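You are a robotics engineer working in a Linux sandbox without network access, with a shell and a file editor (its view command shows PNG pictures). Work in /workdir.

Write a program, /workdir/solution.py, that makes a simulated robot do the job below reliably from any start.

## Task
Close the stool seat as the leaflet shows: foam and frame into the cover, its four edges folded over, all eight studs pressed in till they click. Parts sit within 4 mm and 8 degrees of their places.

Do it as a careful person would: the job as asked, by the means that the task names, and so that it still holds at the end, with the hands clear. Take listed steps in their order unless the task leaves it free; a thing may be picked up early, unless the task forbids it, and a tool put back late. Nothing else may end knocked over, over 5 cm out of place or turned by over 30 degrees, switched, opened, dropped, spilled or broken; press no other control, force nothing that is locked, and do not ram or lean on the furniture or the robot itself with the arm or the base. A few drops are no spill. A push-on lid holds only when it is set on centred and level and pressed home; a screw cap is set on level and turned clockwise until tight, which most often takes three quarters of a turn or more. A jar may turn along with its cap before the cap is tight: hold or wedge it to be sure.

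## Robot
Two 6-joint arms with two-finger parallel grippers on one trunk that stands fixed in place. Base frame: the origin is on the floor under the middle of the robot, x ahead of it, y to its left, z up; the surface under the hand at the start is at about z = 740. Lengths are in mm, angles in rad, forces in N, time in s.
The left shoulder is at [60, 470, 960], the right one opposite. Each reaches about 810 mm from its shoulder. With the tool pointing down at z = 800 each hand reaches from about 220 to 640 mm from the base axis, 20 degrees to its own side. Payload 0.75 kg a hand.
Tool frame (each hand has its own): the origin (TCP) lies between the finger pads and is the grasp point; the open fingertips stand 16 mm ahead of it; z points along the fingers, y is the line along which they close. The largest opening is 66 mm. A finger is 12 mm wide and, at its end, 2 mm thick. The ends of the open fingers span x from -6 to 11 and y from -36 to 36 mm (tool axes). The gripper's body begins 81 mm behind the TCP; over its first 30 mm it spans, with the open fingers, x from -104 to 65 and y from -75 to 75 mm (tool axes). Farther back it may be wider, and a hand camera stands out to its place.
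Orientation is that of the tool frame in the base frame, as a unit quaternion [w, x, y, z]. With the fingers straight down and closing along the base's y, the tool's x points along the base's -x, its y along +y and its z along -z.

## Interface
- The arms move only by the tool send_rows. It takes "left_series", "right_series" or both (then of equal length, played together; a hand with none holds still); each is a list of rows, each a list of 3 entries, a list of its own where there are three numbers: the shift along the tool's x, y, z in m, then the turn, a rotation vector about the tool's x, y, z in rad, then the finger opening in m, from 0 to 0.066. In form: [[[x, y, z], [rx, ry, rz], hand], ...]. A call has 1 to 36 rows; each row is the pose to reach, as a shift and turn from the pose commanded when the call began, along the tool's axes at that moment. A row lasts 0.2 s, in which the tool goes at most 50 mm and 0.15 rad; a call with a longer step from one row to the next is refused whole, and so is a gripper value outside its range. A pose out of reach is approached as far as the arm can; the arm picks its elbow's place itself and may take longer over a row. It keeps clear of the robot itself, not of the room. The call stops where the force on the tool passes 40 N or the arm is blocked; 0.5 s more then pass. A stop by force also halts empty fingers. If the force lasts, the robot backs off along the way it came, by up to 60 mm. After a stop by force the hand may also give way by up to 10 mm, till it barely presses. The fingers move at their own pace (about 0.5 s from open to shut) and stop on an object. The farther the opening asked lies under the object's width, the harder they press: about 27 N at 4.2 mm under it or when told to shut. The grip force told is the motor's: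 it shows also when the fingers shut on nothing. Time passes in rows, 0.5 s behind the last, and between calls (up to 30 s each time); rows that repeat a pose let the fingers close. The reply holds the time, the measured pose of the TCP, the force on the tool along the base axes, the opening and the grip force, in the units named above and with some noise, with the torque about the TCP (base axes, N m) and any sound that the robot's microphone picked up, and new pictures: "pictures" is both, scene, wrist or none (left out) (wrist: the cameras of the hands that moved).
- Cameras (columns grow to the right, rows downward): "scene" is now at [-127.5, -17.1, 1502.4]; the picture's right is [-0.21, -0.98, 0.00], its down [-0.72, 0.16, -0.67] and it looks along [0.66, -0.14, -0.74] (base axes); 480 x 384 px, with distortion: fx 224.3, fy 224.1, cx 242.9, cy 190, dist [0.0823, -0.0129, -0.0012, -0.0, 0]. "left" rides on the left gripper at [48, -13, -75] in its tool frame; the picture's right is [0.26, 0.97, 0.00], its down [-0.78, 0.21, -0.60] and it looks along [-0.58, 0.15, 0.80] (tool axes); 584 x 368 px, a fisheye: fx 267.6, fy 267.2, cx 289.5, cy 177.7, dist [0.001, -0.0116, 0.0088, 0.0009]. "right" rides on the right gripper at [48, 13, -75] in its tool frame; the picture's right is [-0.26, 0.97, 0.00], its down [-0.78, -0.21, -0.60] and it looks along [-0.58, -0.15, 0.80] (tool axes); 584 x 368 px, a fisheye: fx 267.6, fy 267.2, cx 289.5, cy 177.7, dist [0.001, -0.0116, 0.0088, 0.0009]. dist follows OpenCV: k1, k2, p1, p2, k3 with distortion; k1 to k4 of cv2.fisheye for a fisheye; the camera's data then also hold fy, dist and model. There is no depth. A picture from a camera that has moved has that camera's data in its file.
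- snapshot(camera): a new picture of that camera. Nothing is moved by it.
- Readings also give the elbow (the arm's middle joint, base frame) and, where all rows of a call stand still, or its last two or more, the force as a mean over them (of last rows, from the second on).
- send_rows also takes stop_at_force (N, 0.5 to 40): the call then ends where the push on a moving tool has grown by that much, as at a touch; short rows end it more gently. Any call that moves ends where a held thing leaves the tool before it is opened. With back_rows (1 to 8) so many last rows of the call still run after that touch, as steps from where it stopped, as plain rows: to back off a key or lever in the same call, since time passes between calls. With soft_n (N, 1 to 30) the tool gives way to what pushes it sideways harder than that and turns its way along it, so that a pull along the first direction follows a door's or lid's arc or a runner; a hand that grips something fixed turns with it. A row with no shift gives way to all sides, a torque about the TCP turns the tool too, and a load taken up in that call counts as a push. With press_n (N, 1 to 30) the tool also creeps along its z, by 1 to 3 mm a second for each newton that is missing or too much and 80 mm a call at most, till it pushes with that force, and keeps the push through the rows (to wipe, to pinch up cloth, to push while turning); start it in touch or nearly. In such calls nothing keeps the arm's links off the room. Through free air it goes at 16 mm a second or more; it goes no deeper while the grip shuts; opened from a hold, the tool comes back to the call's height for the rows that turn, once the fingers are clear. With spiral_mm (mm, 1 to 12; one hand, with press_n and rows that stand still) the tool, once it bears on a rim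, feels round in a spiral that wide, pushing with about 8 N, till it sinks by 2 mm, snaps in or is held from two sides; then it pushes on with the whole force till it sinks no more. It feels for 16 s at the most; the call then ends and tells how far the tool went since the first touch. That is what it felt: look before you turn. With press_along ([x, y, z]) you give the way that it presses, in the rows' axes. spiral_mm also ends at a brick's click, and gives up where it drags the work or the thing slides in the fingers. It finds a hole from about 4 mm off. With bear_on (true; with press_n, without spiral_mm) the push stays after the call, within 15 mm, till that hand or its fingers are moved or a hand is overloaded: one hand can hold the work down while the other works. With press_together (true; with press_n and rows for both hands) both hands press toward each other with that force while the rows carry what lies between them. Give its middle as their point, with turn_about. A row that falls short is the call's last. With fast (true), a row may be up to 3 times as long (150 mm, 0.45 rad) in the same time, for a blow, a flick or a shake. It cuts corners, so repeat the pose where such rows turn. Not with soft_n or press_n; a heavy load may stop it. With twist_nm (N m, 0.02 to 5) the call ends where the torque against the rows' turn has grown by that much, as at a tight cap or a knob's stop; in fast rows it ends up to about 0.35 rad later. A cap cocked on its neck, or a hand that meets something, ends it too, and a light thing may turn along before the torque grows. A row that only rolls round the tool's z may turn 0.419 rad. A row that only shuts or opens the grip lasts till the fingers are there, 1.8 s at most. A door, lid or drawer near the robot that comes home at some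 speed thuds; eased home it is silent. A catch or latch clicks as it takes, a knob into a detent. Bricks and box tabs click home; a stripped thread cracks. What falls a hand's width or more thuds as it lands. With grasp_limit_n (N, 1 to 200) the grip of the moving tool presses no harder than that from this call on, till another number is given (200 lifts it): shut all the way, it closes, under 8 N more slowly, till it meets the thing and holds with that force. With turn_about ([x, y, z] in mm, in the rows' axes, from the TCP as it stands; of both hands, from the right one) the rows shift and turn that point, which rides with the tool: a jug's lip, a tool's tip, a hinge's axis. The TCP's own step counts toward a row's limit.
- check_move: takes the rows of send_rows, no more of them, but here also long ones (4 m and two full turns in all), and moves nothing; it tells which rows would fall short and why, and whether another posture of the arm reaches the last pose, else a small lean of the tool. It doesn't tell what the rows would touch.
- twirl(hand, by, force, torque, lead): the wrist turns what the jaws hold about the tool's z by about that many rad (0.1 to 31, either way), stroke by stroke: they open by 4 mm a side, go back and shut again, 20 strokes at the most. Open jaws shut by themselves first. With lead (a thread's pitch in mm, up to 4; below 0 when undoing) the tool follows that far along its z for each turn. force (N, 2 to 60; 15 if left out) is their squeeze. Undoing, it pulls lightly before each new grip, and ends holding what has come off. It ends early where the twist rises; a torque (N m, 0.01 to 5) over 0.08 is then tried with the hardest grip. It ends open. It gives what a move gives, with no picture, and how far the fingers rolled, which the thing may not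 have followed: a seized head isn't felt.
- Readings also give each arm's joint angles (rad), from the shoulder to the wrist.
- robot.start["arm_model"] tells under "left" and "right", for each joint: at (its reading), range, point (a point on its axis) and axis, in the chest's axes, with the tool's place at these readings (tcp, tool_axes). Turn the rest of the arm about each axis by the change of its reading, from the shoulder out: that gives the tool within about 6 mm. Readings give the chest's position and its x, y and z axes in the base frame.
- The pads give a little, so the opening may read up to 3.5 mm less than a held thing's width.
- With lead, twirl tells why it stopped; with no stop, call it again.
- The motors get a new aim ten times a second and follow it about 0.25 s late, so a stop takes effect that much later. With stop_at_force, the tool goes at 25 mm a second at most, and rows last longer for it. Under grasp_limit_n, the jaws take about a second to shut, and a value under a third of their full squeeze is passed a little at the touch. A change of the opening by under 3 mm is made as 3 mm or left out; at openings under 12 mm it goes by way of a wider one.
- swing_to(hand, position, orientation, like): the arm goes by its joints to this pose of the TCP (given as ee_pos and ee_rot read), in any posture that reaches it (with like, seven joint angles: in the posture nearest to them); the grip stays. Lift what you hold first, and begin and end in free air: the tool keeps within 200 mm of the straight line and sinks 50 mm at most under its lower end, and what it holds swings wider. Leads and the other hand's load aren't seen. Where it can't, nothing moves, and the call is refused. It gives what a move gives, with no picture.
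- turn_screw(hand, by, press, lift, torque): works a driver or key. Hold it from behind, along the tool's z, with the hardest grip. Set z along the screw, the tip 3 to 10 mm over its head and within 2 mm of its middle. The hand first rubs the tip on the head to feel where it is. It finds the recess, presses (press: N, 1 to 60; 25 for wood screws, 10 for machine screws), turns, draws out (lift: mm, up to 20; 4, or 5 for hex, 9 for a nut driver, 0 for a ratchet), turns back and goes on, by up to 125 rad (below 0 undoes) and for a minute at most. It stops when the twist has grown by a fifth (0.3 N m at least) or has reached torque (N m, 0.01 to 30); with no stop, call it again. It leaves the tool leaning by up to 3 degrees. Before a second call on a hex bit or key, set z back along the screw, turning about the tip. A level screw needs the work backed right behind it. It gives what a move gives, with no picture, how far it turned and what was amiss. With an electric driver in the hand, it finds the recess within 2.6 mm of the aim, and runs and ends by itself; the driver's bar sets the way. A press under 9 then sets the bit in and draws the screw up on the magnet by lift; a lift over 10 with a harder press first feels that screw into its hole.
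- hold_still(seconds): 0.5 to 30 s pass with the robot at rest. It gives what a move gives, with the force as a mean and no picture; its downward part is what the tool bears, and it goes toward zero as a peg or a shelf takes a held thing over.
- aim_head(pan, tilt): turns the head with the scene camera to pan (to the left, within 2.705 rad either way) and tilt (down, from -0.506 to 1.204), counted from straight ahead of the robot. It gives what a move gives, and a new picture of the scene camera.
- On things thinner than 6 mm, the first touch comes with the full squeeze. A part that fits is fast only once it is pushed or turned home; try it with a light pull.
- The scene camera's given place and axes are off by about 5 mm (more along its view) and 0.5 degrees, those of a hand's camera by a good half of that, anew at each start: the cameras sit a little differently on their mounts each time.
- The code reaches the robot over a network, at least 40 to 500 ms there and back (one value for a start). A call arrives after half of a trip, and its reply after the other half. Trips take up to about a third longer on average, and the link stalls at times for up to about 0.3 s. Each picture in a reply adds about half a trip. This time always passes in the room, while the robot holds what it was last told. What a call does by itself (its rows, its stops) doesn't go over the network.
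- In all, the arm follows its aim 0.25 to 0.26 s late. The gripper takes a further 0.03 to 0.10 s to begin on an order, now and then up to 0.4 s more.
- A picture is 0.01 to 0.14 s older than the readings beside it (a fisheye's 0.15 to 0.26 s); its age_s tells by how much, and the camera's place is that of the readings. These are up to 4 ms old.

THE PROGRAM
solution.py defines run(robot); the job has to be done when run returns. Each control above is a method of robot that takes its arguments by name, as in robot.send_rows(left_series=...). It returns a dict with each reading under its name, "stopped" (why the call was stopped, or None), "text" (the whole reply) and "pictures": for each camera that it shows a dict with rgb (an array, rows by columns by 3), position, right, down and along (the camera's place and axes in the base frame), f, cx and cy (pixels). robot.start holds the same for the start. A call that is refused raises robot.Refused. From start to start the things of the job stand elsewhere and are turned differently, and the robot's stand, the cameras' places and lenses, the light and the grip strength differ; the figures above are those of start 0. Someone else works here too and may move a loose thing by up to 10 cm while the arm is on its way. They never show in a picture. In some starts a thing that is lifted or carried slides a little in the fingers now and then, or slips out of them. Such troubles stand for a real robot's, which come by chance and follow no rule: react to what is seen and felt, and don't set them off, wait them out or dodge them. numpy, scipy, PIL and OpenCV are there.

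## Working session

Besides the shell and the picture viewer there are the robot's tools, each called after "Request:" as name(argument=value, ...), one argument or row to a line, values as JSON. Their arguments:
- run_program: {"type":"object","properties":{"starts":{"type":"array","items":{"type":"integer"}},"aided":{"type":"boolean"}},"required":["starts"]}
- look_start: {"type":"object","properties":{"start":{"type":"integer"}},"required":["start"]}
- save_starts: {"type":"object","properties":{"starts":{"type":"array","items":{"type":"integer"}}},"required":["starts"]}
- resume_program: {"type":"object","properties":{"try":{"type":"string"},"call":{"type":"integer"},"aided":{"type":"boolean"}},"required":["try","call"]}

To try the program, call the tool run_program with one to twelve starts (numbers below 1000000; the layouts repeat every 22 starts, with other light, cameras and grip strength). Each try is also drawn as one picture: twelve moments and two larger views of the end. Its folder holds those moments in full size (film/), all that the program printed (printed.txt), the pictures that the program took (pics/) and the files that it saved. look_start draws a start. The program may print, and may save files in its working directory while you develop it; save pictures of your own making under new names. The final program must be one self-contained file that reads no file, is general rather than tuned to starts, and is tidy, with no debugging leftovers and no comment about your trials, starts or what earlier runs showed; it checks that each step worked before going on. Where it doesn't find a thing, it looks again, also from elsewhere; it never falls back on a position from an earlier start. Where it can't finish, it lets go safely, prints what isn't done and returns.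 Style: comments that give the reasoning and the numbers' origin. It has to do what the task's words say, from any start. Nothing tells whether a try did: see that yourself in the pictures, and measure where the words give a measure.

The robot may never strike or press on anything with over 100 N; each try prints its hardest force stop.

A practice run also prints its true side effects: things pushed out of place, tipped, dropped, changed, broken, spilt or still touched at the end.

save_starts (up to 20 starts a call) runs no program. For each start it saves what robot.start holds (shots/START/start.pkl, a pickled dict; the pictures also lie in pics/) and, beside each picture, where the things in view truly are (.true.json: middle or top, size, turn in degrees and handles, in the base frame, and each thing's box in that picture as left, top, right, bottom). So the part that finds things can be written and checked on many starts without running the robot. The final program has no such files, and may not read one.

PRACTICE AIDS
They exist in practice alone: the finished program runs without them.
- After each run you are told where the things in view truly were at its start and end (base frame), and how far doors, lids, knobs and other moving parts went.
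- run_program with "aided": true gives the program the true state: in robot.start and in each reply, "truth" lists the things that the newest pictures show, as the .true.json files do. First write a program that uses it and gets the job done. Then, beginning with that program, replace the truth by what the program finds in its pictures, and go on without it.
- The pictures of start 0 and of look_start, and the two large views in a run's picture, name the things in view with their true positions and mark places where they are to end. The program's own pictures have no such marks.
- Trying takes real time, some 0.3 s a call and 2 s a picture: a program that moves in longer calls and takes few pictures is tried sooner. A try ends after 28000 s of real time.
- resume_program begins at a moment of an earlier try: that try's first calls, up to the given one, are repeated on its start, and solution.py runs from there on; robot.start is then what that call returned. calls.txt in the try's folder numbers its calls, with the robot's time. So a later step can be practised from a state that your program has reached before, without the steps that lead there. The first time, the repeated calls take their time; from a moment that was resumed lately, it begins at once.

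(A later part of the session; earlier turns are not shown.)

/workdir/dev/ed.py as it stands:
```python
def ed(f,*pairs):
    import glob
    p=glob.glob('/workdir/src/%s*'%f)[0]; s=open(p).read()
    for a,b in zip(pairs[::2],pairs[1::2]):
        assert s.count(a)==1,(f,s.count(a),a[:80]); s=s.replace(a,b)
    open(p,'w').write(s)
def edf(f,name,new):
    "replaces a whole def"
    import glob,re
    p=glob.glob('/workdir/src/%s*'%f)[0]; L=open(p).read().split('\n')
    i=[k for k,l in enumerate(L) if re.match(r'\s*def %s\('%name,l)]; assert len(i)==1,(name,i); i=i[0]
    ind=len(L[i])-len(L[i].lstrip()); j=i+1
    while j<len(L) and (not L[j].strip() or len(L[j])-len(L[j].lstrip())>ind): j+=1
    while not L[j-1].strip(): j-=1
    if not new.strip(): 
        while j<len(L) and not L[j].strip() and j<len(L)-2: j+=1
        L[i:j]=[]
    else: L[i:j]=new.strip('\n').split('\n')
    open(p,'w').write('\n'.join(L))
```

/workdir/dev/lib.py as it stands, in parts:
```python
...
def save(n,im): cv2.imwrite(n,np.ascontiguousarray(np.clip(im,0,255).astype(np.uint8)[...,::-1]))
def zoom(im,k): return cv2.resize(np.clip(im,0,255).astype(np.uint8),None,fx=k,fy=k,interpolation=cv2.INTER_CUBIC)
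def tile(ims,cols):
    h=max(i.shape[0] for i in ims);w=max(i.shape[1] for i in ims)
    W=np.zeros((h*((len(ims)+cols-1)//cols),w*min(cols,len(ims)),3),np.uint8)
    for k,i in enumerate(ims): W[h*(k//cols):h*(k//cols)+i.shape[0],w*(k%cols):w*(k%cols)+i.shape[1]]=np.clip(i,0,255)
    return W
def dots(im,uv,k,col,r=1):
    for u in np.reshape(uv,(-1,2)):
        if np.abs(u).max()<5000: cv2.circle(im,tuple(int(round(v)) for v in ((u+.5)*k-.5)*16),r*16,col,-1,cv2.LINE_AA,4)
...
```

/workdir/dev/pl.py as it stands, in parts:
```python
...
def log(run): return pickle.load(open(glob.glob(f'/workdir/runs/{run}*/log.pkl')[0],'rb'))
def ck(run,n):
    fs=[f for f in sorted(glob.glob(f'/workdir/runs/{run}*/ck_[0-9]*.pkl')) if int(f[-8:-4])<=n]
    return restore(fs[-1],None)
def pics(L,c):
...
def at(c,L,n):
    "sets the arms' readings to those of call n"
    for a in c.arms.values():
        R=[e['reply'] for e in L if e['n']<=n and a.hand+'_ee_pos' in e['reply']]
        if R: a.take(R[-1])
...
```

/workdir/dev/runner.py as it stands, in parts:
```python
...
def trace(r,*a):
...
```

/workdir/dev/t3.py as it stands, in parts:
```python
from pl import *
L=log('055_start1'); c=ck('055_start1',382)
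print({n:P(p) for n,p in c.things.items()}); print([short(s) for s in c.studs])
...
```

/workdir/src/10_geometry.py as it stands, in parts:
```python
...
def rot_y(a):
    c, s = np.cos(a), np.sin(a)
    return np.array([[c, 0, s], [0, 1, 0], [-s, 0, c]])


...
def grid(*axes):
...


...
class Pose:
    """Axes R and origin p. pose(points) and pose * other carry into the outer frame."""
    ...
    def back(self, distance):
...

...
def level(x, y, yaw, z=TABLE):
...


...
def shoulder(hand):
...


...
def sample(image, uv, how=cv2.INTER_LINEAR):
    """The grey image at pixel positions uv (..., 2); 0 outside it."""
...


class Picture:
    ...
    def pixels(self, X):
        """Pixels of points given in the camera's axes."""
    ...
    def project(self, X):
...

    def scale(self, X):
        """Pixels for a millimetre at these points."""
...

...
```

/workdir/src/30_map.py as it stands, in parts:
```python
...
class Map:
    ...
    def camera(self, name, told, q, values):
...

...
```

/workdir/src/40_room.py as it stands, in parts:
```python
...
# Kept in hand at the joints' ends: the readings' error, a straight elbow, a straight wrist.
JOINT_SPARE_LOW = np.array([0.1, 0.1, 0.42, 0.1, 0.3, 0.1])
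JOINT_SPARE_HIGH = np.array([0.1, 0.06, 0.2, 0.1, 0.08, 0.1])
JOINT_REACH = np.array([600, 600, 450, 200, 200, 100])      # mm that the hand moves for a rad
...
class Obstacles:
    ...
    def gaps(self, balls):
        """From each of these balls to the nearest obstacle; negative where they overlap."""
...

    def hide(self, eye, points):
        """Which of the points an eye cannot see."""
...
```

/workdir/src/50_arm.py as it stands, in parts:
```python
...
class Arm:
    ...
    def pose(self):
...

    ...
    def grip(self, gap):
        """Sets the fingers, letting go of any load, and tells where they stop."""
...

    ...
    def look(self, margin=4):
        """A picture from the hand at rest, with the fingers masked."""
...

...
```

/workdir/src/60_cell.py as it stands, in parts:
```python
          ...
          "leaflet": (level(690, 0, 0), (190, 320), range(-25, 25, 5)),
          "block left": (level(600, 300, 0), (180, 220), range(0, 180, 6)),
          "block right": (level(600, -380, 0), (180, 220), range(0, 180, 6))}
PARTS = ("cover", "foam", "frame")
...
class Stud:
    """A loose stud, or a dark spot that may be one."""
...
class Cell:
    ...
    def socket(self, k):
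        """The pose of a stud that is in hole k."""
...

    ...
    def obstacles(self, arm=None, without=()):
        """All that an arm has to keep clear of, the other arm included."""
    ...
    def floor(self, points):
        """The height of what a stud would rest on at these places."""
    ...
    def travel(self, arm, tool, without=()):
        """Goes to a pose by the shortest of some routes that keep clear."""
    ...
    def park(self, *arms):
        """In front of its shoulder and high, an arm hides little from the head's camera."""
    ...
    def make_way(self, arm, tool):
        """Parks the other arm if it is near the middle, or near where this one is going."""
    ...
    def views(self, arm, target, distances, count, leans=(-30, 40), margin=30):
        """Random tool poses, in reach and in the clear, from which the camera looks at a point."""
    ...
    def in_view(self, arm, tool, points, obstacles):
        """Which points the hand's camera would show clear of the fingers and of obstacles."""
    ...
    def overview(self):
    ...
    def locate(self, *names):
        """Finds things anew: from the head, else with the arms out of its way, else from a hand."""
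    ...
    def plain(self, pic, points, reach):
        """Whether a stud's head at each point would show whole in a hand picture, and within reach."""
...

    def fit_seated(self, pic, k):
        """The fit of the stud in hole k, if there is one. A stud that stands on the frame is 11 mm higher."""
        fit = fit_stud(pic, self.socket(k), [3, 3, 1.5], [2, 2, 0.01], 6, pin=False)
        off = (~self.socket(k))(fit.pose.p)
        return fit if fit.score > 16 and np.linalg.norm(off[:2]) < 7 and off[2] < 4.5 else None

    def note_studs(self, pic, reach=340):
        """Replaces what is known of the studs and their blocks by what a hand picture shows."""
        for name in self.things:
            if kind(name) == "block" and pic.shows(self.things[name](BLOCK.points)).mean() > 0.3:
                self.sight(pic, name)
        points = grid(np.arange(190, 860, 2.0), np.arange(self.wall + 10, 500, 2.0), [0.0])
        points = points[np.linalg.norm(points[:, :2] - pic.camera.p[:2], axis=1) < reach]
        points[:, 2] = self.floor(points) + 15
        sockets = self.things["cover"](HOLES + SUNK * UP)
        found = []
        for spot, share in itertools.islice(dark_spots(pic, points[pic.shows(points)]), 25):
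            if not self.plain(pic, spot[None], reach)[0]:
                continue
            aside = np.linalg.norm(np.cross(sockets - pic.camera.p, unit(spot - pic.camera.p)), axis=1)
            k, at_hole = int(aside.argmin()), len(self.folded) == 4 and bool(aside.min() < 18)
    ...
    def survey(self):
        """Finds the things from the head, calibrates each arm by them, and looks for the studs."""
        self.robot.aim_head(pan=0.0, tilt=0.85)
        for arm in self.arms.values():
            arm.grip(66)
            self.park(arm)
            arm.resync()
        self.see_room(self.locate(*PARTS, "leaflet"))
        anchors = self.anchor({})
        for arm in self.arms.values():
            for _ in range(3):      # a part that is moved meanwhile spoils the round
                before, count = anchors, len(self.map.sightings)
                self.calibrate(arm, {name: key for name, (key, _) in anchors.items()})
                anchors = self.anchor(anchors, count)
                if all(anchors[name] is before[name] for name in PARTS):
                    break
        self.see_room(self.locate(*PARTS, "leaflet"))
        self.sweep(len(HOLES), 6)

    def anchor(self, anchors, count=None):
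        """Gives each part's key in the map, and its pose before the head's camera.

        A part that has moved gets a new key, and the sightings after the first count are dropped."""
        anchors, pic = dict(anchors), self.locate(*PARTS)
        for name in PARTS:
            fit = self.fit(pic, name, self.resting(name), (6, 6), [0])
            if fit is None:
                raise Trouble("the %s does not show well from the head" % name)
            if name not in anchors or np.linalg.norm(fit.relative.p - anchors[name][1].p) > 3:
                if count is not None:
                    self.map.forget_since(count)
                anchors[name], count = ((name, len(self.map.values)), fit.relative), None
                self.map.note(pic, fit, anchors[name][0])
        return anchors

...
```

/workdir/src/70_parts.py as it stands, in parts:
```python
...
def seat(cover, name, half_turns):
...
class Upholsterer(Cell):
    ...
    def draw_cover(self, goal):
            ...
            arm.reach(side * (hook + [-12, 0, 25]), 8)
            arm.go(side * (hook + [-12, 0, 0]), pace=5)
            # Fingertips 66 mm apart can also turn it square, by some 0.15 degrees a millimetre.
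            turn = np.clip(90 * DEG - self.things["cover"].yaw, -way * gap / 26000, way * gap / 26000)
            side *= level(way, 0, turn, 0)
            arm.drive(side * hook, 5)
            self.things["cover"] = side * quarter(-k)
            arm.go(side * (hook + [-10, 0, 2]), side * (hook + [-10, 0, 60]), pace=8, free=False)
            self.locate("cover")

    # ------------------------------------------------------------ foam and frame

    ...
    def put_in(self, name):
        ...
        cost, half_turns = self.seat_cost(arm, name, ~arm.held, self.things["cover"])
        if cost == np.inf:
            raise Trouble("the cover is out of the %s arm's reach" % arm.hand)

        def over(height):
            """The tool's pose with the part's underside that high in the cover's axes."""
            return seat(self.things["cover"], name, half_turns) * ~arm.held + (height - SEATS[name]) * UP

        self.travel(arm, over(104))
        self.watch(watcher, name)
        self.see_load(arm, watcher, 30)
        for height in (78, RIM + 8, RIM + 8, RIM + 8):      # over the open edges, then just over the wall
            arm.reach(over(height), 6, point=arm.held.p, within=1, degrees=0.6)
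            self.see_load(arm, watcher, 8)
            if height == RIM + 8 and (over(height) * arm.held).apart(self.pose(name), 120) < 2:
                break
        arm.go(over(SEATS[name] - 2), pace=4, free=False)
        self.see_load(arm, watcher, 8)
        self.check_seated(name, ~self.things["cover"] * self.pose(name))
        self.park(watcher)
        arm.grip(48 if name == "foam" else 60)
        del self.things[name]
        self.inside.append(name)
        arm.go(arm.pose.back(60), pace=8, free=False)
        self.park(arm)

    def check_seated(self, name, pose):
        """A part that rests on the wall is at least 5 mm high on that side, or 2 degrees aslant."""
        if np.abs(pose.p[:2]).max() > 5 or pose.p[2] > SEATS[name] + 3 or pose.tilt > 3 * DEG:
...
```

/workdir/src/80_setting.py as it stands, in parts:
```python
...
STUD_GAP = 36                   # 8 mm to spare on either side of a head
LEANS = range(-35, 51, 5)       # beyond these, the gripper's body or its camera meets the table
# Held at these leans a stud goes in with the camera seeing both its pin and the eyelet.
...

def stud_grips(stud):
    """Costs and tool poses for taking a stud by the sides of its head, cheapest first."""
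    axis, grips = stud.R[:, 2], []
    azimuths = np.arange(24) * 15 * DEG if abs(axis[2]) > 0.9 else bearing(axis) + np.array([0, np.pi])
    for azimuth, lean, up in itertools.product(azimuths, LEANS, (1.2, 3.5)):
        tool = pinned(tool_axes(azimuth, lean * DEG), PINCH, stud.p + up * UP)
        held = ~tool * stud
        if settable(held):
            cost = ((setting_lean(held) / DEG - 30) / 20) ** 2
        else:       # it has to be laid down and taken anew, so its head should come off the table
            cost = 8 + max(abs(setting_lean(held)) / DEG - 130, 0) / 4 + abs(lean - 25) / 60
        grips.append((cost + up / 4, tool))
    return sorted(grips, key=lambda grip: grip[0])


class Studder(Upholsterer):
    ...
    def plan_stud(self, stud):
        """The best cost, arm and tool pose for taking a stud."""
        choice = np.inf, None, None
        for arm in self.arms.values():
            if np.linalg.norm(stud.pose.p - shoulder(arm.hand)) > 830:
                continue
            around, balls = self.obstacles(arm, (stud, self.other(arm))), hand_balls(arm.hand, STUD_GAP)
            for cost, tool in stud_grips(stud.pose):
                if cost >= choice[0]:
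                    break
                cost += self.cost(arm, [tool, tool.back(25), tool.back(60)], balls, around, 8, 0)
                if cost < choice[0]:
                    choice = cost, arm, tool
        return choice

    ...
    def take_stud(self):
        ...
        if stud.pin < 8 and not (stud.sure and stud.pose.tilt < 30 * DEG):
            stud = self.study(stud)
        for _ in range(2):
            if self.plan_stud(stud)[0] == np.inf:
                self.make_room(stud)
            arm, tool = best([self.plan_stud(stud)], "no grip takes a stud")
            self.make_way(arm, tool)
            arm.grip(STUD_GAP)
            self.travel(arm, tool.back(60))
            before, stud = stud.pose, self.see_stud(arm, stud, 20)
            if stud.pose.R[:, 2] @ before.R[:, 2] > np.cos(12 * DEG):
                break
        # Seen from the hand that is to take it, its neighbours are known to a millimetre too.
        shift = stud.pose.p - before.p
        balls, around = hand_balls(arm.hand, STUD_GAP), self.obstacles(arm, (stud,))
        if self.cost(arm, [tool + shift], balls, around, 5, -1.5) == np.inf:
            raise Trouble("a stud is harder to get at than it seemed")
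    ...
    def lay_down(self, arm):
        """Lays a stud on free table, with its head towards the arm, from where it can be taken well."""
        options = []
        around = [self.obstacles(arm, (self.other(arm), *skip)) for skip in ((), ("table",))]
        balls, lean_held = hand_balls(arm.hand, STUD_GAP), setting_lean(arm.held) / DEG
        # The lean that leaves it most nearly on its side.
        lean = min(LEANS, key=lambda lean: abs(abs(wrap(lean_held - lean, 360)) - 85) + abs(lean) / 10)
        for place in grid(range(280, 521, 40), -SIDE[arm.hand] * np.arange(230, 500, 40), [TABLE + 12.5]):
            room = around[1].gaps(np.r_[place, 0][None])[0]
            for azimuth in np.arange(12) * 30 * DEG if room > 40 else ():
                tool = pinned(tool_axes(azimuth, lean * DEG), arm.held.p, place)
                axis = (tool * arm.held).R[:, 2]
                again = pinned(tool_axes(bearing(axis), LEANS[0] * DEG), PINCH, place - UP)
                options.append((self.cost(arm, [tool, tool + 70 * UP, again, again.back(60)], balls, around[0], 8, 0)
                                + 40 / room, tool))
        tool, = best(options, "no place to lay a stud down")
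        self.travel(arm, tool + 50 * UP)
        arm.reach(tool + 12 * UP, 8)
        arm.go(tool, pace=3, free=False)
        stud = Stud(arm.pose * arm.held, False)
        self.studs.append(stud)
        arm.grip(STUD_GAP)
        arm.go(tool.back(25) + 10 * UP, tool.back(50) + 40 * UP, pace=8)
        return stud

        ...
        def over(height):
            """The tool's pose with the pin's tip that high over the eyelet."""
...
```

```bash
cd /workdir/dev; cat > e.py <<'E'
from ed import *
ed('40_','np.array([0.1, 0.1, 0.42, 0.1, 0.3, 0.1])','np.array([0.1, 0.1, 0.42, 0.1, 0.2, 0.1])','np.array([0.1, 0.06, 0.2, 0.1, 0.08, 0.1])','np.array([0.1, 0.04, 0.2, 0.1, 0.08, 0.1])')
ed('80_','LEANS = range(-35, 51, 5) ','LEANS = range(-35, 56, 5) ','np.arange(24) * 15 * DEG if abs','np.arange(36) * 10 * DEG if abs',
'[tool, tool.back(25), tool.back(60)], balls, around, 8, 0)','[tool, tool.back(25), stand_off(tool)], balls, around, 8, 0)',
'self.travel(arm, tool.back(60))','self.travel(arm, stand_off(tool))',
'again, again.back(60)]','again, stand_off(again)]',
'''def stud_grips''','''def stand_off(tool):
    """From where a hand looks at a stud before it goes for it."""
    return tool.back(40) + 25 * UP


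def stud_grips''')
E
python3 e.py; cat > t4.py <<'E'
from pl import *
import time
c=ck('055_start1',382); c.studs=[]; c.filled=set(range(8))
for n in ('block left','block right'): del c.things[n]
c.things['leaflet']=level(690,0,0); c.things['cover']=level(float(sys.argv[2]),0,90*DEG)
tilt,h={'u':(0,21),'i':(180,7)}[sys.argv[1]]
t=time.time()
print('     '+' '.join('%4d'%y for y in range(0,441,40)))
for x in range(820,500,-20):
    print(x,' '+' '.join(('%4.1f'%c.plan_stud(Stud(Pose(rot_y(tilt*DEG),(x,y,740+h)),True))[0]).replace(' inf','   -' if np.hypot(x-60,y-470)>740 or x>670 and y<225 else '   X') for y in range(0,441,40)))
print(time.time()-t)
E
python3 t4.py u 364; python3 t4.py i 364
```

```text
        0   40   80  120  160  200  240  280  320  360  400  440
820     -    -    -    -    -    -    -    -    -    -    -    -
800     -    -    -    -    -    -    -    -    -    -    -    -
780     -    -    -    -    -    -    -    -  4.2  2.6  2.6  2.3
760     -    -    -    -    -    -  5.5  2.6  1.7  1.5  1.2  1.2
740     -    -    -    -    -    -  2.7  1.3  1.1  1.0  0.9  0.8
720     -    -    -    -    -    -  1.4  1.0  0.8  0.7  0.6  0.6
700     -    -    -    -    -  1.6  0.9  0.7  0.6  0.6  0.6  0.6
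680     -    -  4.1  1.8  1.1  0.8  0.6  0.6  0.6  0.6  0.6  0.6
660     -    X  1.7  1.1  0.7  0.6  0.6  0.5  0.6  0.6  0.6  0.6
640     -  2.3  1.1  0.8  0.6  0.6  0.6  0.6  0.6  0.6  0.6  0.6
620   3.9  1.3  0.8  0.6  0.6  0.6  0.6  0.6  0.6  0.7  0.7  0.7
600   2.0  1.0  0.7  0.6  0.6  0.6  0.6  0.7  0.7  0.7  0.7  0.7
580   1.5  0.9  0.6  0.6  0.6  0.6  0.7  0.7  0.7  0.7  0.7  0.7
560     X  1.5  1.0  0.7  0.6  0.7  0.7  0.7  0.7  0.8  0.8  0.8
540     X  2.4  2.2  0.9  0.7  0.7  0.7  0.8  0.8  0.8  0.8  0.8
520     X    X 10.2  1.6  0.7  0.7  0.8  0.8  0.8  0.8  0.8  0.8
12.370463609695435
        0   40   80  120  160  200  240  280  320  360  400  440
820     -    -    -    -    -    -    -    -    -    -    -    -
800     -    -    -    -    -    -    -    -    -    -    -    -
780     -    -    -    -    -    -    -    -    X 12.2 11.5 11.3
760     -    -    -    -    -    -    X    X 10.9 10.7 10.4 10.2
740     -    -    -    -    -    - 11.9 10.4 10.0 10.1  9.9  9.8
720     -    -    -    -    -    - 10.1  9.9  9.8  9.8  9.8  9.7
700     -    -    -    -    - 10.5  9.9  9.8  9.7  9.8  9.7  9.7
680     -    -    - 10.9 10.3 10.0  9.7  9.7  9.7  9.7  9.7  9.8
660     -    X 11.1 10.1  9.8  9.7  9.7  9.7  9.7  9.8  9.8  9.8
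640     - 11.5 10.3  9.8  9.7  9.7  9.7  9.8  9.8  9.8  9.8  9.8
620     X 10.6  9.9  9.8  9.7  9.7  9.8  9.8  9.8  9.8  9.8  9.8
600     X 12.0  9.8  9.7  9.8  9.8  9.8  9.8  9.8  9.8  9.8  9.8
580     X 14.9  9.9  9.8  9.8  9.8  9.8  9.8  9.8  9.8  9.8  9.8
560     X    X 10.6  9.8  9.8  9.8  9.8  9.8  9.8  9.8  9.9  9.9
540     X    X 21.4  9.8  9.8  9.8  9.8  9.8  9.9  9.9  9.9  9.9
520     X    X    X  9.8  9.8  9.8  9.8  9.9  9.9  9.9  9.9  9.9
11.274144887924194
```

```bash
cd /workdir/dev; cat > e.py <<'E'
from ed import *
ed('60_','''        points = grid(np.arange(190, 860, 2.0), np.arange(self.wall + 10, 500, 2.0), [0.0])
''','''        points = self.table_grid(2.0)
''','''    def fit_seated(self''','''    def table_grid(self, step):
        """The table is 1200 mm long from the wall, and begins at x = 215."""
        return grid(np.arange(230, 850, step), self.wall + np.arange(20, 1180, step), [0.0])

    def fit_seated(self''',
'''            if name not in anchors or np.linalg.norm(fit.relative.p - anchors[name][1].p) > 3:''',
'''            corners = pic.pixels(fit.relative(100 * np.c_[RING, np.zeros(12)]))
            if name not in anchors or cdist(corners, anchors[name][1]).min(1).max() > 1:''',
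'((name, len(self.map.values)), fit.relative), None','((name, len(self.map.values)), corners), None',
'''key in the map, and its pose before the head's camera.''','''key in the map, and some of its pixels in the head's picture.''')
edf('60_','sweep','''
    def promise(self, cells):
        """How much a look at each cell of the table promises, by the head's picture.

        There a stud is a dot of 5 px, at least a third darker than the table. What
        the arms and the things hide is uncertain."""
        self.park()
        pic = self.overview()
        points = cells[:, None] + grid(range(-12, 13, 4), range(-12, 13, 4), [4])
        uv, rim = pic.project(points), 21 * pic.scale(points)[..., None, None] * RING
        light = np.log(cv2.GaussianBlur(pic.vivid, (0, 0), 0.7) + 3)
        dot = (np.sort(sample(light, uv[..., None, :] + rim))[..., 2] - sample(light, uv)).max(1) > 0.25
        hiding = self.obstacles(without=("studs", "table"))
        hidden = np.any([hiding.hide(pic.camera.p, cells + [x, y, 0]) for x, y in 30 * RING[::2]], axis=0)
        weights = np.where(hidden, 1 + 4 * dot, 0.05 + 30 * dot)
        known = [stud.pose.p for stud in self.studs if stud.sure] + [self.socket(k).p for k in self.filled]
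        if known:
            weights[cdist(cells, known).min(1) < 30] = 0.05
        return weights

    def sweep(self, wanted, views):
        """Looks over the table, each time where most is to be expected, until enough studs are known."""
        points = self.table_grid(26.0)
        points[:, 2] = self.floor(points) + 12
        reach = cdist(points, [shoulder(hand) for hand in SIDE]).min(1)
        weights = self.promise(points) * np.where(points[:, 0] > 400, 1, 0.2) * np.where(reach < 800, 1, 0.05)
        for _ in range(views):
            if sum(stud.sure for stud in self.studs) >= wanted or not weights.any():
                return
            options = []
            for arm in (a for a in self.arms.values() if not a.holds):
                hiding = self.obstacles(arm, ("studs",))
                for target in points[self.random.choice(len(points), 40, p=weights / weights.sum())]:
                    for tool in self.views(arm, target, (200, 270), 6, (-5, 40)):
                        near = np.linalg.norm(points - tool(self.map.seat(arm.hand).p), axis=1) < 290
                        options.append((self.in_view(arm, tool, points, hiding) & near, arm, tool))
            if options:
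                shown, arm, tool = max(options, key=lambda option: weights[option[0]].sum())
                arm.grip(66)
                self.make_way(arm, tool)
                self.travel(arm, tool)
                pic = arm.look()
                self.note_studs(pic)
                weights[shown] *= 0.3
                weights[self.plain(pic, points, 300)] *= 0.02
''')
ed('60_','self.sweep(len(HOLES), 6)','self.sweep(len(HOLES), 8)')
ed('70_','''            self.locate("cover")

    # ---''','''            self.park(arm)
            self.locate("cover")

    # ---''','''        self.travel(arm, over(104))''','''        self.park(watcher)
        self.travel(arm, over(104))''')
ed('80_','grid(range(280, 521, 40), -SIDE[arm.hand] * np.arange(230, 500, 40), [TABLE + 12.5])','grid(range(320, 521, 40), -SIDE[arm.hand] * np.arange(220, 390, 40), [TABLE + 12.5])')
E
python3 e.py; cat > t3.py <<'E'
from pl import *
import time
ims=[]
for run,n in (('055_start0',76),('055_start1',77),('055_start0',580),('055_start1',382)):
    L=log(run); c=ck(run,n); ps=pics(L,c); m=min(k for k,p in ps.items() if p.name=='scene' and k>=n-1) if n>100 else max(k for k,p in ps.items() if p.name=='scene' and k<n)
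    at(c,L,m); c.studs=[]; c.park=lambda:0; c.overview=lambda:ps[m]
    pts=c.table_grid(26.); pts[:,2]=c.floor(pts)+12; t=time.time(); w=c.promise(pts); print(time.time()-t)
    im=zoom(ps[m].rgb,2); uv=ps[m].project(pts)
    for v,col in ((1,(0,0,255)),(5,(255,255,0)),(30.05,(255,0,0))): dots(im,uv[np.isclose(w,v)],2,col)
    ims.append(im[220:560,150:900])
save('/workdir/view/a.png',tile(ims,2))
E
python3 t3.py
```

```text
0.0829627513885498
0.05316877365112305
0.05247020721435547
0.05061531066894531
```

View /workdir/view/a.png

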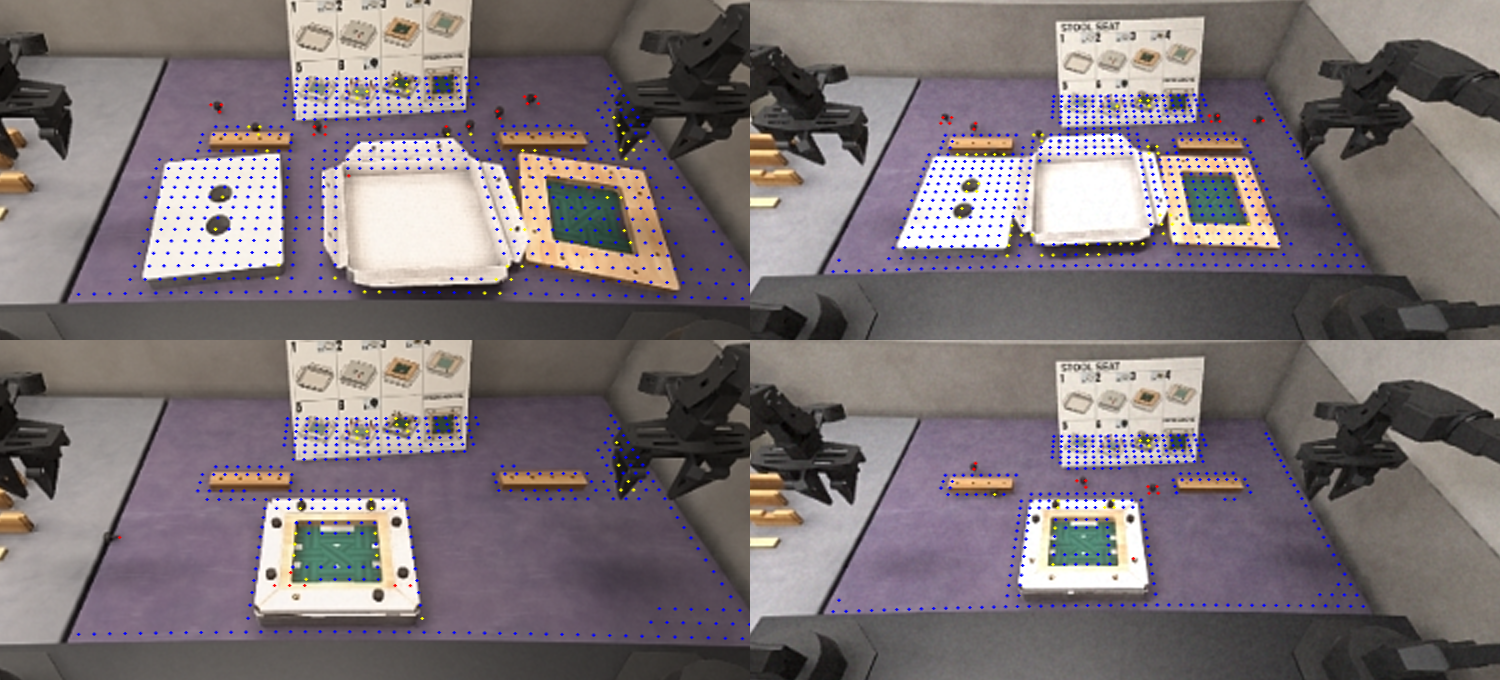

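```bash
cd /workdir/dev; cat > e.py <<'E'
from ed import *
ed('60_','''        weights = np.where(hidden, 1 + 4 * dot, 0.05 + 30 * dot)
''','''        weights = np.where(hidden, 1 + 4 * dot, 0.05 + 30 * dot) * (hiding.gaps(np.c_[cells, np.zeros(len(cells))]) > 0)
''')
E
python3 e.py; python3 -c "import runner"; cat > tr.sh <<'E'
#!/bin/bash
# short view of a trace: tr.sh RUN FROM TO [width]
cat /workdir/runs/$1*/trace.txt | awk -v a=${2:-0} -v b=${3:-9999} '$1>=a && $1<=b' | grep -v "checkpoint\|sight -> block\|fit ->\|grip -> .* 66 \|grip -> .* 36 \|known; $" | cut -c1-${4:-170}
E
chmod +x tr.sh
```

```text
(no output)
```

Request:
run_program(
  starts=[1,5,6,8,9,19],
  aided=true,
)

```text
start 1: the program ran to its end; ended at 2845 s after 1136 calls; force stops 0; side effects: none; picture: runs/056_start1/film.png
truly, at the start (base frame, mm): sewn seat cover middle [418.0, -10.0, 764.0], turned -86.0 degrees; cored foam cushion middle [391.0, 292.0, 760.0], turned -1.0 degrees; webbed stool frame middle [410.0, -327.0, 750.0], turned -2.0 degrees; seat stud middle [640.0, 139.0, 754.0], turned 67.0 degrees; seat stud middle [564.0, 260.0, 754.0], turned -17.0 degrees; seat stud middle [698.0, -532.0, 754.0], turned -106.0 degrees; seat stud middle [580.0, -196.0, 754.0], turned -95.0 degrees; seat stud middle [713.0, -410.0, 754.0], turned 43.0 degrees; left cover edge middle [408.0, 151.0, 790.0], turned to 132.0 degrees (shut 0.0, open 140.0); front cover edge middle [273.0, -19.0, 790.0], turned to 132.0 degrees (shut 0.0, open 140.0); right cover edge middle [428.0, -170.0, 790.0], turned to 132.0 degrees (shut 0.0, open 140.0); back cover edge middle [564.0, -1.0, 790.0], turned to 132.0 degrees (shut 0.0, open 140.0); stud block middle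 [596.0, -360.0, 752.0], turned -90.0 degrees; stud block middle [596.0, 300.0, 752.0], turned -90.0 degrees
truly, at the end (base frame, mm): sewn seat cover middle [336.0, -196.0, 764.0], turned -89.0 degrees; cored foam cushion middle [336.0, -196.0, 764.0], turned -90.0 degrees; webbed stool frame middle [334.0, -197.0, 794.0], turned -89.0 degrees; seat stud middle [276.0, -80.0, 807.0], turned 45.0 degrees; seat stud middle [436.0, -126.0, 807.0], turned 86.0 degrees; seat stud middle [391.0, -79.0, 807.0], turned 106.0 degrees; seat stud middle [232.0, -128.0, 807.0], turned -116.0 degrees; seat stud middle [394.0, -313.0, 807.0], turned -45.0 degrees; seat stud middle [437.0, -265.0, 807.0], turned 18.0 degrees; seat stud middle [233.0, -268.0, 807.0], turned -55.0 degrees; seat stud middle [278.0, -314.0, 807.0], turned 167.0 degrees; right cover edge middle [337.0, -324.0, 803.0], turned to -0.0 degrees (shut 0.0, open 140.0); front cover edge middle [223.0, -197.0, 803.0], turned to -0.0 degrees (shut 0.0, open 140.0); back cover edge middle [448.0, -195.0, 803.0], turned to -0.0 degrees (shut 0.0, open 140.0); stud block middle [596.0, -360.0, 752.0], turned -90.0 degrees; stud block middle [596.0, 300.0, 752.0], turned -90.0 degrees
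truly, parts that move: left cover edge turns from 0 (shut) to 140 (open) degrees: 132 at the start, -0 to 132.6 on the way, -0 at the end; front cover edge turns from 0 (shut) to 140 (open) degrees: 132 at the start, -0 to 132.3 on the way, -0 at the end; right cover edge turns from 0 (shut) to 140 (open) degrees: 132 at the start, -0 to 132.7 on the way, -0 at the end; back cover edge turns from 0 (shut) to 140 (open) degrees: 132 at the start, -0 to 132.5 on the way, -0 at the end
setting a stud: a stud is not where it was
setting a stud: a stud is not where it was
setting a stud: no loose stud is to be seen
pressing a stud: a stud is not in its hole
setting a stud: a stud is not where it was
setting a stud: a stud is not where it was
setting a stud: no loose stud is to be seen
setting a stud: no loose stud is to be seen
setting a stud: a stud is not where it was
setting a stud: no loose stud is to be seen
setting a stud: no loose stud is to be seen
setting a stud: no loose stud is to be seen
pressing a stud: setting a stud
pressing a stud: a stud is not in its hole
setting a stud: a stud is not where it was
setting a stud: a stud is not where it was
setting a stud: no grip takes a stud
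setting a stud: a stud is not where it was
setting a stud: a stud is not where it was
setting a stud: no loose stud is to be seen
setting a stud: no loose stud is to be seen
setting a stud: a stud is not where it was
pressing a stud: setting a stud
NOT DONE pressing a stud
snaps 0 clicked set()
calls 1136 pics 340 real 2293 s cpu 160

start 5: the program ran to its end; ended at 1473 s after 653 calls; force stops 0; side effects: none; picture: runs/056_start5/film.png
truly, at the start (base frame, mm): sewn seat cover middle [395.0, -44.0, 764.0], turned -87.0 degrees; cored foam cushion middle [358.0, 252.0, 760.0], turned 1.0 degrees; webbed stool frame middle [350.0, -344.0, 750.0], turned -5.0 degrees; seat stud middle [546.0, 142.0, 754.0], turned -169.0 degrees; seat stud middle [419.0, 413.0, 754.0], turned -101.0 degrees; seat stud middle [616.0, 126.0, 754.0], turned 36.0 degrees; seat stud middle [505.0, 193.0, 754.0], turned 175.0 degrees; seat stud middle [612.0, -363.0, 754.0], turned 164.0 degrees; seat stud middle [603.0, -203.0, 754.0], turned -97.0 degrees; seat stud middle [691.0, -310.0, 754.0], turned -27.0 degrees; left cover edge middle [387.0, 117.0, 790.0], turned to 132.0 degrees (shut 0.0, open 140.0); right cover edge middle [402.0, -204.0, 790.0], turned to 132.0 degrees (shut 0.0, open 140.0); front cover edge middle [249.0, -50.0, 790.0], turned to 132.0 degrees (shut 0.0, open 140.0); stud block middle [546.0, -360.0, 752.0], turned -90.0 degrees; back cover edge middle [540.0, -37.0, 790.0], turned to 132.0 degrees (shut 0.0, open 140.0); stud block middle [564.0, 286.0, 752.0], turned -85.0 degrees
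truly, at the end (base frame, mm): sewn seat cover middle [402.0, 6.0, 764.0], turned -89.0 degrees; cored foam cushion middle [404.0, 4.0, 764.0], turned -89.0 degrees; webbed stool frame middle [404.0, 7.0, 794.0], turned -89.0 degrees; seat stud middle [546.0, 142.0, 754.0], turned -169.0 degrees; seat stud middle [459.0, 125.0, 807.0], turned -11.0 degrees; seat stud middle [504.0, 79.0, 807.0], turned 73.0 degrees; seat stud middle [343.0, 123.0, 807.0], turned 89.0 degrees; seat stud middle [464.0, -109.0, 807.0], turned -160.0 degrees; seat stud middle [507.0, -61.0, 807.0], turned -142.0 degrees; seat stud middle [303.0, -65.0, 807.0], turned -49.0 degrees; seat stud middle [348.0, -111.0, 807.0], turned 53.0 degrees; stud block middle [546.0, -360.0, 752.0], turned -90.0 degrees; left cover edge middle [400.0, 134.0, 803.0], turned to -0.0 degrees (shut 0.0, open 140.0); stud block middle [564.0, 286.0, 752.0], turned -85.0 degrees; right cover edge middle [405.0, -122.0, 803.0], turned to -0.0 degrees (shut 0.0, open 140.0); notched rail middle [418.0, 785.0, 764.0], turned -90.0 degrees
truly, parts that move: left cover edge turns from 0 (shut) to 140 (open) degrees: 132 at the start, -0 to 132.5 on the way, -0 at the end; right cover edge turns from 0 (shut) to 140 (open) degrees: 132 at the start, -0 to 132.6 on the way, -0 at the end; front cover edge turns from 0 (shut) to 140 (open) degrees: 132 at the start, -0 to 132.3 on the way, -0 at the end; back cover edge turns from 0 (shut) to 140 (open) degrees: 132 at the start, -0 to 132.4 on the way, -0 at the end
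setting a stud: a stud is not where it was
setting a stud: a stud is not where it was
setting a stud: a stud is not where it was
setting a stud: a stud is not where it was
setting a stud: a stud is not where it was
setting a stud: a stud is not where it was
setting a stud: no loose stud is to be seen
setting a stud: a stud is not where it was
setting a stud: a stud is not where it was
setting a stud: a stud is not where it was
setting a stud: a stud is not where it was
NOT DONE setting a stud
snaps 0 clicked set()
calls 653 pics 168 real 1244 s cpu 85

start 6: the program ran to its end; ended at 1573 s after 685 calls; force stops 0; side effects: none; picture: runs/056_start6/film.png
truly, at the start (base frame, mm): sewn seat cover middle [378.0, -67.0, 764.0], turned -91.0 degrees; cored foam cushion middle [352.0, 225.0, 760.0], turned 5.0 degrees; webbed stool frame middle [326.0, -389.0, 750.0], turned -3.0 degrees; seat stud middle [555.0, 129.0, 754.0], turned 94.0 degrees; seat stud middle [728.0, 268.0, 754.0], turned 87.0 degrees; seat stud middle [605.0, 276.0, 754.0], turned -161.0 degrees; seat stud middle [571.0, -146.0, 754.0], turned 77.0 degrees; seat stud middle [604.0, -395.0, 754.0], turned -162.0 degrees; seat stud middle [580.0, -302.0, 754.0], turned 74.0 degrees; seat stud middle [625.0, -399.0, 754.0], turned 81.0 degrees; left cover edge middle [381.0, 94.0, 790.0], turned to 132.0 degrees (shut 0.0, open 140.0); front cover edge middle [232.0, -64.0, 790.0], turned to 132.0 degrees (shut 0.0, open 140.0); back cover edge middle [523.0, -69.0, 790.0], turned to 132.0 degrees (shut 0.0, open 140.0); right cover edge middle [375.0, -227.0, 790.0], turned to 132.0 degrees (shut 0.0, open 140.0); stud block middle [545.0, -429.0, 752.0], turned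 -78.0 degrees; stud block middle [546.0, 250.0, 752.0], turned -90.0 degrees
truly, at the end (base frame, mm): sewn seat cover middle [346.0, -1.0, 764.0], turned -91.0 degrees; cored foam cushion middle [346.0, -3.0, 764.0], turned 89.0 degrees; webbed stool frame middle [345.0, 0.0, 794.0], turned -91.0 degrees; seat stud middle [405.0, 115.0, 807.0], turned 168.0 degrees; seat stud middle [448.0, 67.0, 807.0], turned -116.0 degrees; seat stud middle [245.0, 72.0, 807.0], turned 68.0 degrees; seat stud middle [290.0, 118.0, 807.0], turned 160.0 degrees; seat stud middle [242.0, -68.0, 807.0], turned 99.0 degrees; seat stud middle [285.0, -116.0, 807.0], turned -157.0 degrees; seat stud middle [400.0, -119.0, 807.0], turned -4.0 degrees; seat stud middle [445.0, -72.0, 807.0], turned -166.0 degrees; stud block middle [545.0, -429.0, 752.0], turned -78.0 degrees; right cover edge middle [343.0, -129.0, 803.0], turned to -0.0 degrees (shut 0.0, open 140.0); left cover edge middle [349.0, 127.0, 804.0], turned to 0.3 degrees (shut 0.0, open 140.0); stud block middle [546.0, 250.0, 752.0], turned -90.0 degrees; notched rail middle [418.0, 735.0, 764.0], turned -90.0 degrees
truly, parts that move: left cover edge turns from 0 (shut) to 140 (open) degrees: 132 at the start, -0 to 132.6 on the way, 0.3 at the end; front cover edge turns from 0 (shut) to 140 (open) degrees: 132 at the start, -0 to 132.3 on the way, 0.5 at the end; back cover edge turns from 0 (shut) to 140 (open) degrees: 132 at the start, -0 to 132.6 on the way, 0 at the end; right cover edge turns from 0 (shut) to 140 (open) degrees: 132 at the start, -0 to 132.7 on the way, -0 at the end
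setting a stud: a stud is not where it was
pressing a stud: a stud is not in its hole
setting a stud: a stud is not where it was
setting a stud: a stud is not where it was
setting a stud: a stud is not where it was
setting a stud: a stud is not where it was
setting a stud: a stud is not where it was
setting a stud: a stud is not where it was
setting a stud: a stud is not where it was
setting a stud: a stud is not where it was
pressing a stud: setting a stud
pressing a stud: the frame's rail is out of reach
pressing a stud: the frame's rail is out of reach
NOT DONE pressing a stud
snaps 0 clicked set()
calls 685 pics 169 real 1366 s cpu 84

start 8: the program ran to its end; ended at 2899 s after 1124 calls; force stops 0; side effects: none; picture: runs/056_start8/film.png
truly, at the start (base frame, mm): sewn seat cover middle [461.0, -52.0, 764.0], turned -89.0 degrees; cored foam cushion middle [387.0, 305.0, 760.0], turned 7.0 degrees; webbed stool frame middle [377.0, -413.0, 750.0], turned -2.0 degrees; seat stud middle [721.0, 304.0, 754.0], turned -158.0 degrees; seat stud middle [533.0, -395.0, 750.0], turned 88.0 degrees; seat stud middle [750.0, -403.0, 754.0], turned 82.0 degrees; seat stud middle [643.0, -177.0, 754.0], turned -118.0 degrees; seat stud middle [639.0, -414.0, 754.0], turned -101.0 degrees; right cover edge middle [464.0, -212.0, 790.0], turned to 132.0 degrees (shut 0.0, open 140.0); front cover edge middle [315.0, -55.0, 790.0], turned to 132.0 degrees (shut 0.0, open 140.0); notched rail middle [468.0, 785.0, 764.0], turned -90.0 degrees; back cover edge middle [606.0, -49.0, 790.0], turned to 132.0 degrees (shut 0.0, open 140.0); long cleat middle [403.0, 872.0, 746.0], turned -90.0 degrees; stud block middle [577.0, -386.0, 752.0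], turned -97.0 degrees; left cover edge middle [457.0, 108.0, 790.0], turned to 132.0 degrees (shut 0.0, open 140.0)
truly, at the end (base frame, mm): sewn seat cover middle [373.0, 0.0, 764.0], turned -90.0 degrees; cored foam cushion middle [374.0, -2.0, 764.0], turned -90.0 degrees; webbed stool frame middle [372.0, 1.0, 794.0], turned 90.0 degrees; seat stud middle [314.0, 118.0, 806.0], turned -58.0 degrees; seat stud middle [474.0, 71.0, 806.0], turned 24.0 degrees; seat stud middle [270.0, 71.0, 806.0], turned -155.0 degrees; seat stud middle [430.0, 118.0, 806.0], turned -16.0 degrees; seat stud middle [271.0, -69.0, 806.0], turned -31.0 degrees; seat stud middle [315.0, -116.0, 806.0], turned -162.0 degrees; seat stud middle [475.0, -69.0, 806.0], turned -104.0 degrees; seat stud middle [431.0, -116.0, 806.0], turned -65.0 degrees; stud block middle [577.0, -386.0, 752.0], turned -97.0 degrees; right cover edge middle [373.0, -128.0, 803.0], turned to -0.0 degrees (shut 0.0, open 140.0); left cover edge middle [373.0, 128.0, 803.0], turned to -0.0 degrees (shut 0.0, open 140.0); stud block middle [596.0, 300.0, 752.0], turned -90.0 degrees; notched rail middle [468.0, 785.0, 764.0], turned -90.0 degrees
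truly, parts that move: right cover edge turns from 0 (shut) to 140 (open) degrees: 132 at the start, -0 to 132.8 on the way, -0 at the end; front cover edge turns from 0 (shut) to 140 (open) degrees: 132 at the start, -0 to 132.4 on the way, -0 at the end; back cover edge turns from 0 (shut) to 140 (open) degrees: 132 at the start, -0 to 132.6 on the way, -0 at the end; left cover edge turns from 0 (shut) to 140 (open) degrees: 132 at the start, -0 to 132.7 on the way, -0 at the end
setting a stud: a stud is not where it was
setting a stud: a stud is not where it was
setting a stud: a stud is not where it was
setting a stud: a stud is not where it was
pressing a stud: a stud is not in its hole
setting a stud: a stud is not where it was
setting a stud: a stud is not where it was
setting a stud: a stud is not where it was
setting a stud: no loose stud is to be seen
setting a stud: a stud is not where it was
setting a stud: no loose stud is to be seen
setting a stud: a stud is not where it was
setting a stud: a stud is not where it was
pressing a stud: setting a stud
snaps 8 clicked {0, 1, 2, 3, 4, 5, 6, 7}
calls 1124 pics 264 real 2472 s cpu 127

start 9: the program ran to its end; ended at 1496 s after 614 calls; force stops 0; side effects: none; picture: runs/056_start9/film.png
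truly, at the start (base frame, mm): sewn seat cover middle [395.0, -94.0, 764.0], turned -93.0 degrees; cored foam cushion middle [376.0, 300.0, 760.0], turned 1.0 degrees; webbed stool frame middle [410.0, -427.0, 750.0], turned 1.0 degrees; seat stud middle [601.0, 9.0, 754.0], turned -119.0 degrees; seat stud middle [572.0, 327.0, 762.0], turned 86.0 degrees; seat stud middle [725.0, 311.0, 754.0], turned -6.0 degrees; seat stud middle [654.0, 384.0, 754.0], turned 97.0 degrees; seat stud middle [637.0, -47.0, 754.0], turned -14.0 degrees; seat stud middle [658.0, -346.0, 754.0], turned -41.0 degrees; seat stud middle [584.0, -280.0, 754.0], turned 27.0 degrees; left cover edge middle [402.0, 66.0, 790.0], turned to 132.0 degrees (shut 0.0, open 140.0); right cover edge middle [388.0, -254.0, 790.0], turned to 132.0 degrees (shut 0.0, open 140.0); front cover edge middle [250.0, -87.0, 790.0], turned to 132.0 degrees (shut 0.0, open 140.0); back cover edge middle [540.0, -100.0, 790.0], turned to 132.0 degrees (shut 0.0, open 140.0); stud block middle [596.0, 250.0, 752.0], turned -90.0 degrees; stud block middle [596.0, -410.0, 752.0], turned -90.0 degrees
truly, at the end (base frame, mm): sewn seat cover middle [365.0, 5.0, 764.0], turned -89.0 degrees; cored foam cushion middle [367.0, 4.0, 764.0], turned -89.0 degrees; webbed stool frame middle [364.0, 5.0, 794.0], turned 91.0 degrees; seat stud middle [420.0, 124.0, 807.0], turned -66.0 degrees; seat stud middle [572.0, 327.0, 762.0], turned 86.0 degrees; seat stud middle [304.0, 122.0, 807.0], turned 19.0 degrees; seat stud middle [465.0, 77.0, 807.0], turned 93.0 degrees; seat stud middle [467.0, -63.0, 807.0], turned 30.0 degrees; seat stud middle [308.0, -113.0, 807.0], turned -17.0 degrees; seat stud middle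 [264.0, -67.0, 807.0], turned 149.0 degrees; seat stud middle [424.0, -110.0, 807.0], turned 63.0 degrees; stud block middle [596.0, -410.0, 752.0], turned -90.0 degrees; left cover edge middle [363.0, 133.0, 803.0], turned to -0.0 degrees (shut 0.0, open 140.0); right cover edge middle [368.0, -123.0, 803.0], turned to -0.0 degrees (shut 0.0, open 140.0); notched rail middle [468.0, 735.0, 764.0], turned -90.0 degrees; stud block middle [596.0, 250.0, 752.0], turned -90.0 degrees
truly, parts that move: left cover edge turns from 0 (shut) to 140 (open) degrees: 132 at the start, -0 to 132.6 on the way, -0 at the end; right cover edge turns from 0 (shut) to 140 (open) degrees: 132 at the start, -0 to 132.7 on the way, -0 at the end; front cover edge turns from 0 (shut) to 140 (open) degrees: 132 at the start, -0 to 132.4 on the way, -0 at the end; back cover edge turns from 0 (shut) to 140 (open) degrees: 132 at the start, -0 to 132.5 on the way, -0 at the end
folding an edge: the edge has not stayed down
setting a stud: a stud is not where it was
setting a stud: a stud is not where it was
setting a stud: a stud is not where it was
setting a stud: a stud is not where it was
setting a stud: a stud is not where it was
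setting a stud: a stud is not where it was
setting a stud: a stud is not where it was
setting a stud: a stud is not where it was
setting a stud: a stud is not where it was
setting a stud: a stud is not where it was
NOT DONE setting a stud
snaps 0 clicked set()
calls 614 pics 165 real 1235 s cpu 85

start 19: the program ran to its end; ended at 1559 s after 619 calls; force stops 0; side effects: none; picture: runs/056_start19/film.png
truly, at the start (base frame, mm): sewn seat cover middle [394.0, -64.0, 764.0], turned -92.0 degrees; cored foam cushion middle [386.0, 315.0, 760.0], turned 6.0 degrees; webbed stool frame middle [381.0, -400.0, 750.0], turned -1.0 degrees; seat stud middle [719.0, 290.0, 754.0], turned 99.0 degrees; seat stud middle [594.0, 190.0, 754.0], turned -132.0 degrees; seat stud middle [595.0, 210.0, 754.0], turned -169.0 degrees; seat stud middle [778.0, -376.0, 754.0], turned -76.0 degrees; seat stud middle [594.0, -143.0, 754.0], turned -81.0 degrees; seat stud middle [695.0, -337.0, 754.0], turned 34.0 degrees; seat stud middle [572.0, -187.0, 754.0], turned -25.0 degrees; right cover edge middle [387.0, -224.0, 790.0], turned to 132.0 degrees (shut 0.0, open 140.0); front cover edge middle [249.0, -58.0, 790.0], turned to 132.0 degrees (shut 0.0, open 140.0); left cover edge middle [401.0, 96.0, 790.0], turned to 132.0 degrees (shut 0.0, open 140.0); back cover edge middle [540.0, -70.0, 790.0], turned to 132.0 degrees (shut 0.0, open 140.0); stud block middle [596.0, -360.0, 752.0], turned -90.0 degrees
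truly, at the end (base frame, mm): sewn seat cover middle [372.0, 2.0, 764.0], turned -90.0 degrees; cored foam cushion middle [373.0, 1.0, 764.0], turned -90.0 degrees; webbed stool frame middle [371.0, 3.0, 794.0], turned 90.0 degrees; seat stud middle [473.0, 73.0, 807.0], turned 70.0 degrees; seat stud middle [313.0, 120.0, 807.0], turned -166.0 degrees; seat stud middle [429.0, 120.0, 807.0], turned 2.0 degrees; seat stud middle [370.0, 344.0, 750.0], turned -31.0 degrees; seat stud middle [473.0, -67.0, 807.0], turned -82.0 degrees; seat stud middle [269.0, -67.0, 807.0], turned -39.0 degrees; seat stud middle [429.0, -114.0, 807.0], turned 85.0 degrees; seat stud middle [313.0, -114.0, 807.0], turned -100.0 degrees; stud block middle [587.0, 348.0, 752.0], turned -86.0 degrees; left cover edge middle [372.0, 130.0, 803.0], turned to -0.0 degrees (shut 0.0, open 140.0); right cover edge middle [372.0, -126.0, 803.0], turned to -0.0 degrees (shut 0.0, open 140.0); stud block middle [596.0, -360.0, 752.0], turned -90.0 degrees; notched rail middle [468.0, 785.0, 764.0], turned -90.0 degrees
truly, parts that move: right cover edge turns from 0 (shut) to 140 (open) degrees: 132 at the start, -0 to 132.7 on the way, -0 at the end; front cover edge turns from 0 (shut) to 140 (open) degrees: 132 at the start, -0 to 132.3 on the way, -0 at the end; left cover edge turns from 0 (shut) to 140 (open) degrees: 132 at the start, -0 to 132.6 on the way, -0 at the end; back cover edge turns from 0 (shut) to 140 (open) degrees: 132 at the start, -0 to 132.5 on the way, -0 at the end
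setting a stud: a stud is not where it was
setting a stud: a stud is not where it was
setting a stud: a stud is not where it was
setting a stud: a stud is not where it was
setting a stud: a stud is not where it was
setting a stud: a stud is not where it was
setting a stud: a stud is not where it was
setting a stud: a stud is not where it was
setting a stud: a stud is not where it was
setting a stud: a stud is not where it was
NOT DONE setting a stud
snaps 0 clicked set()
calls 619 pics 144 real 1233 s cpu 67
```

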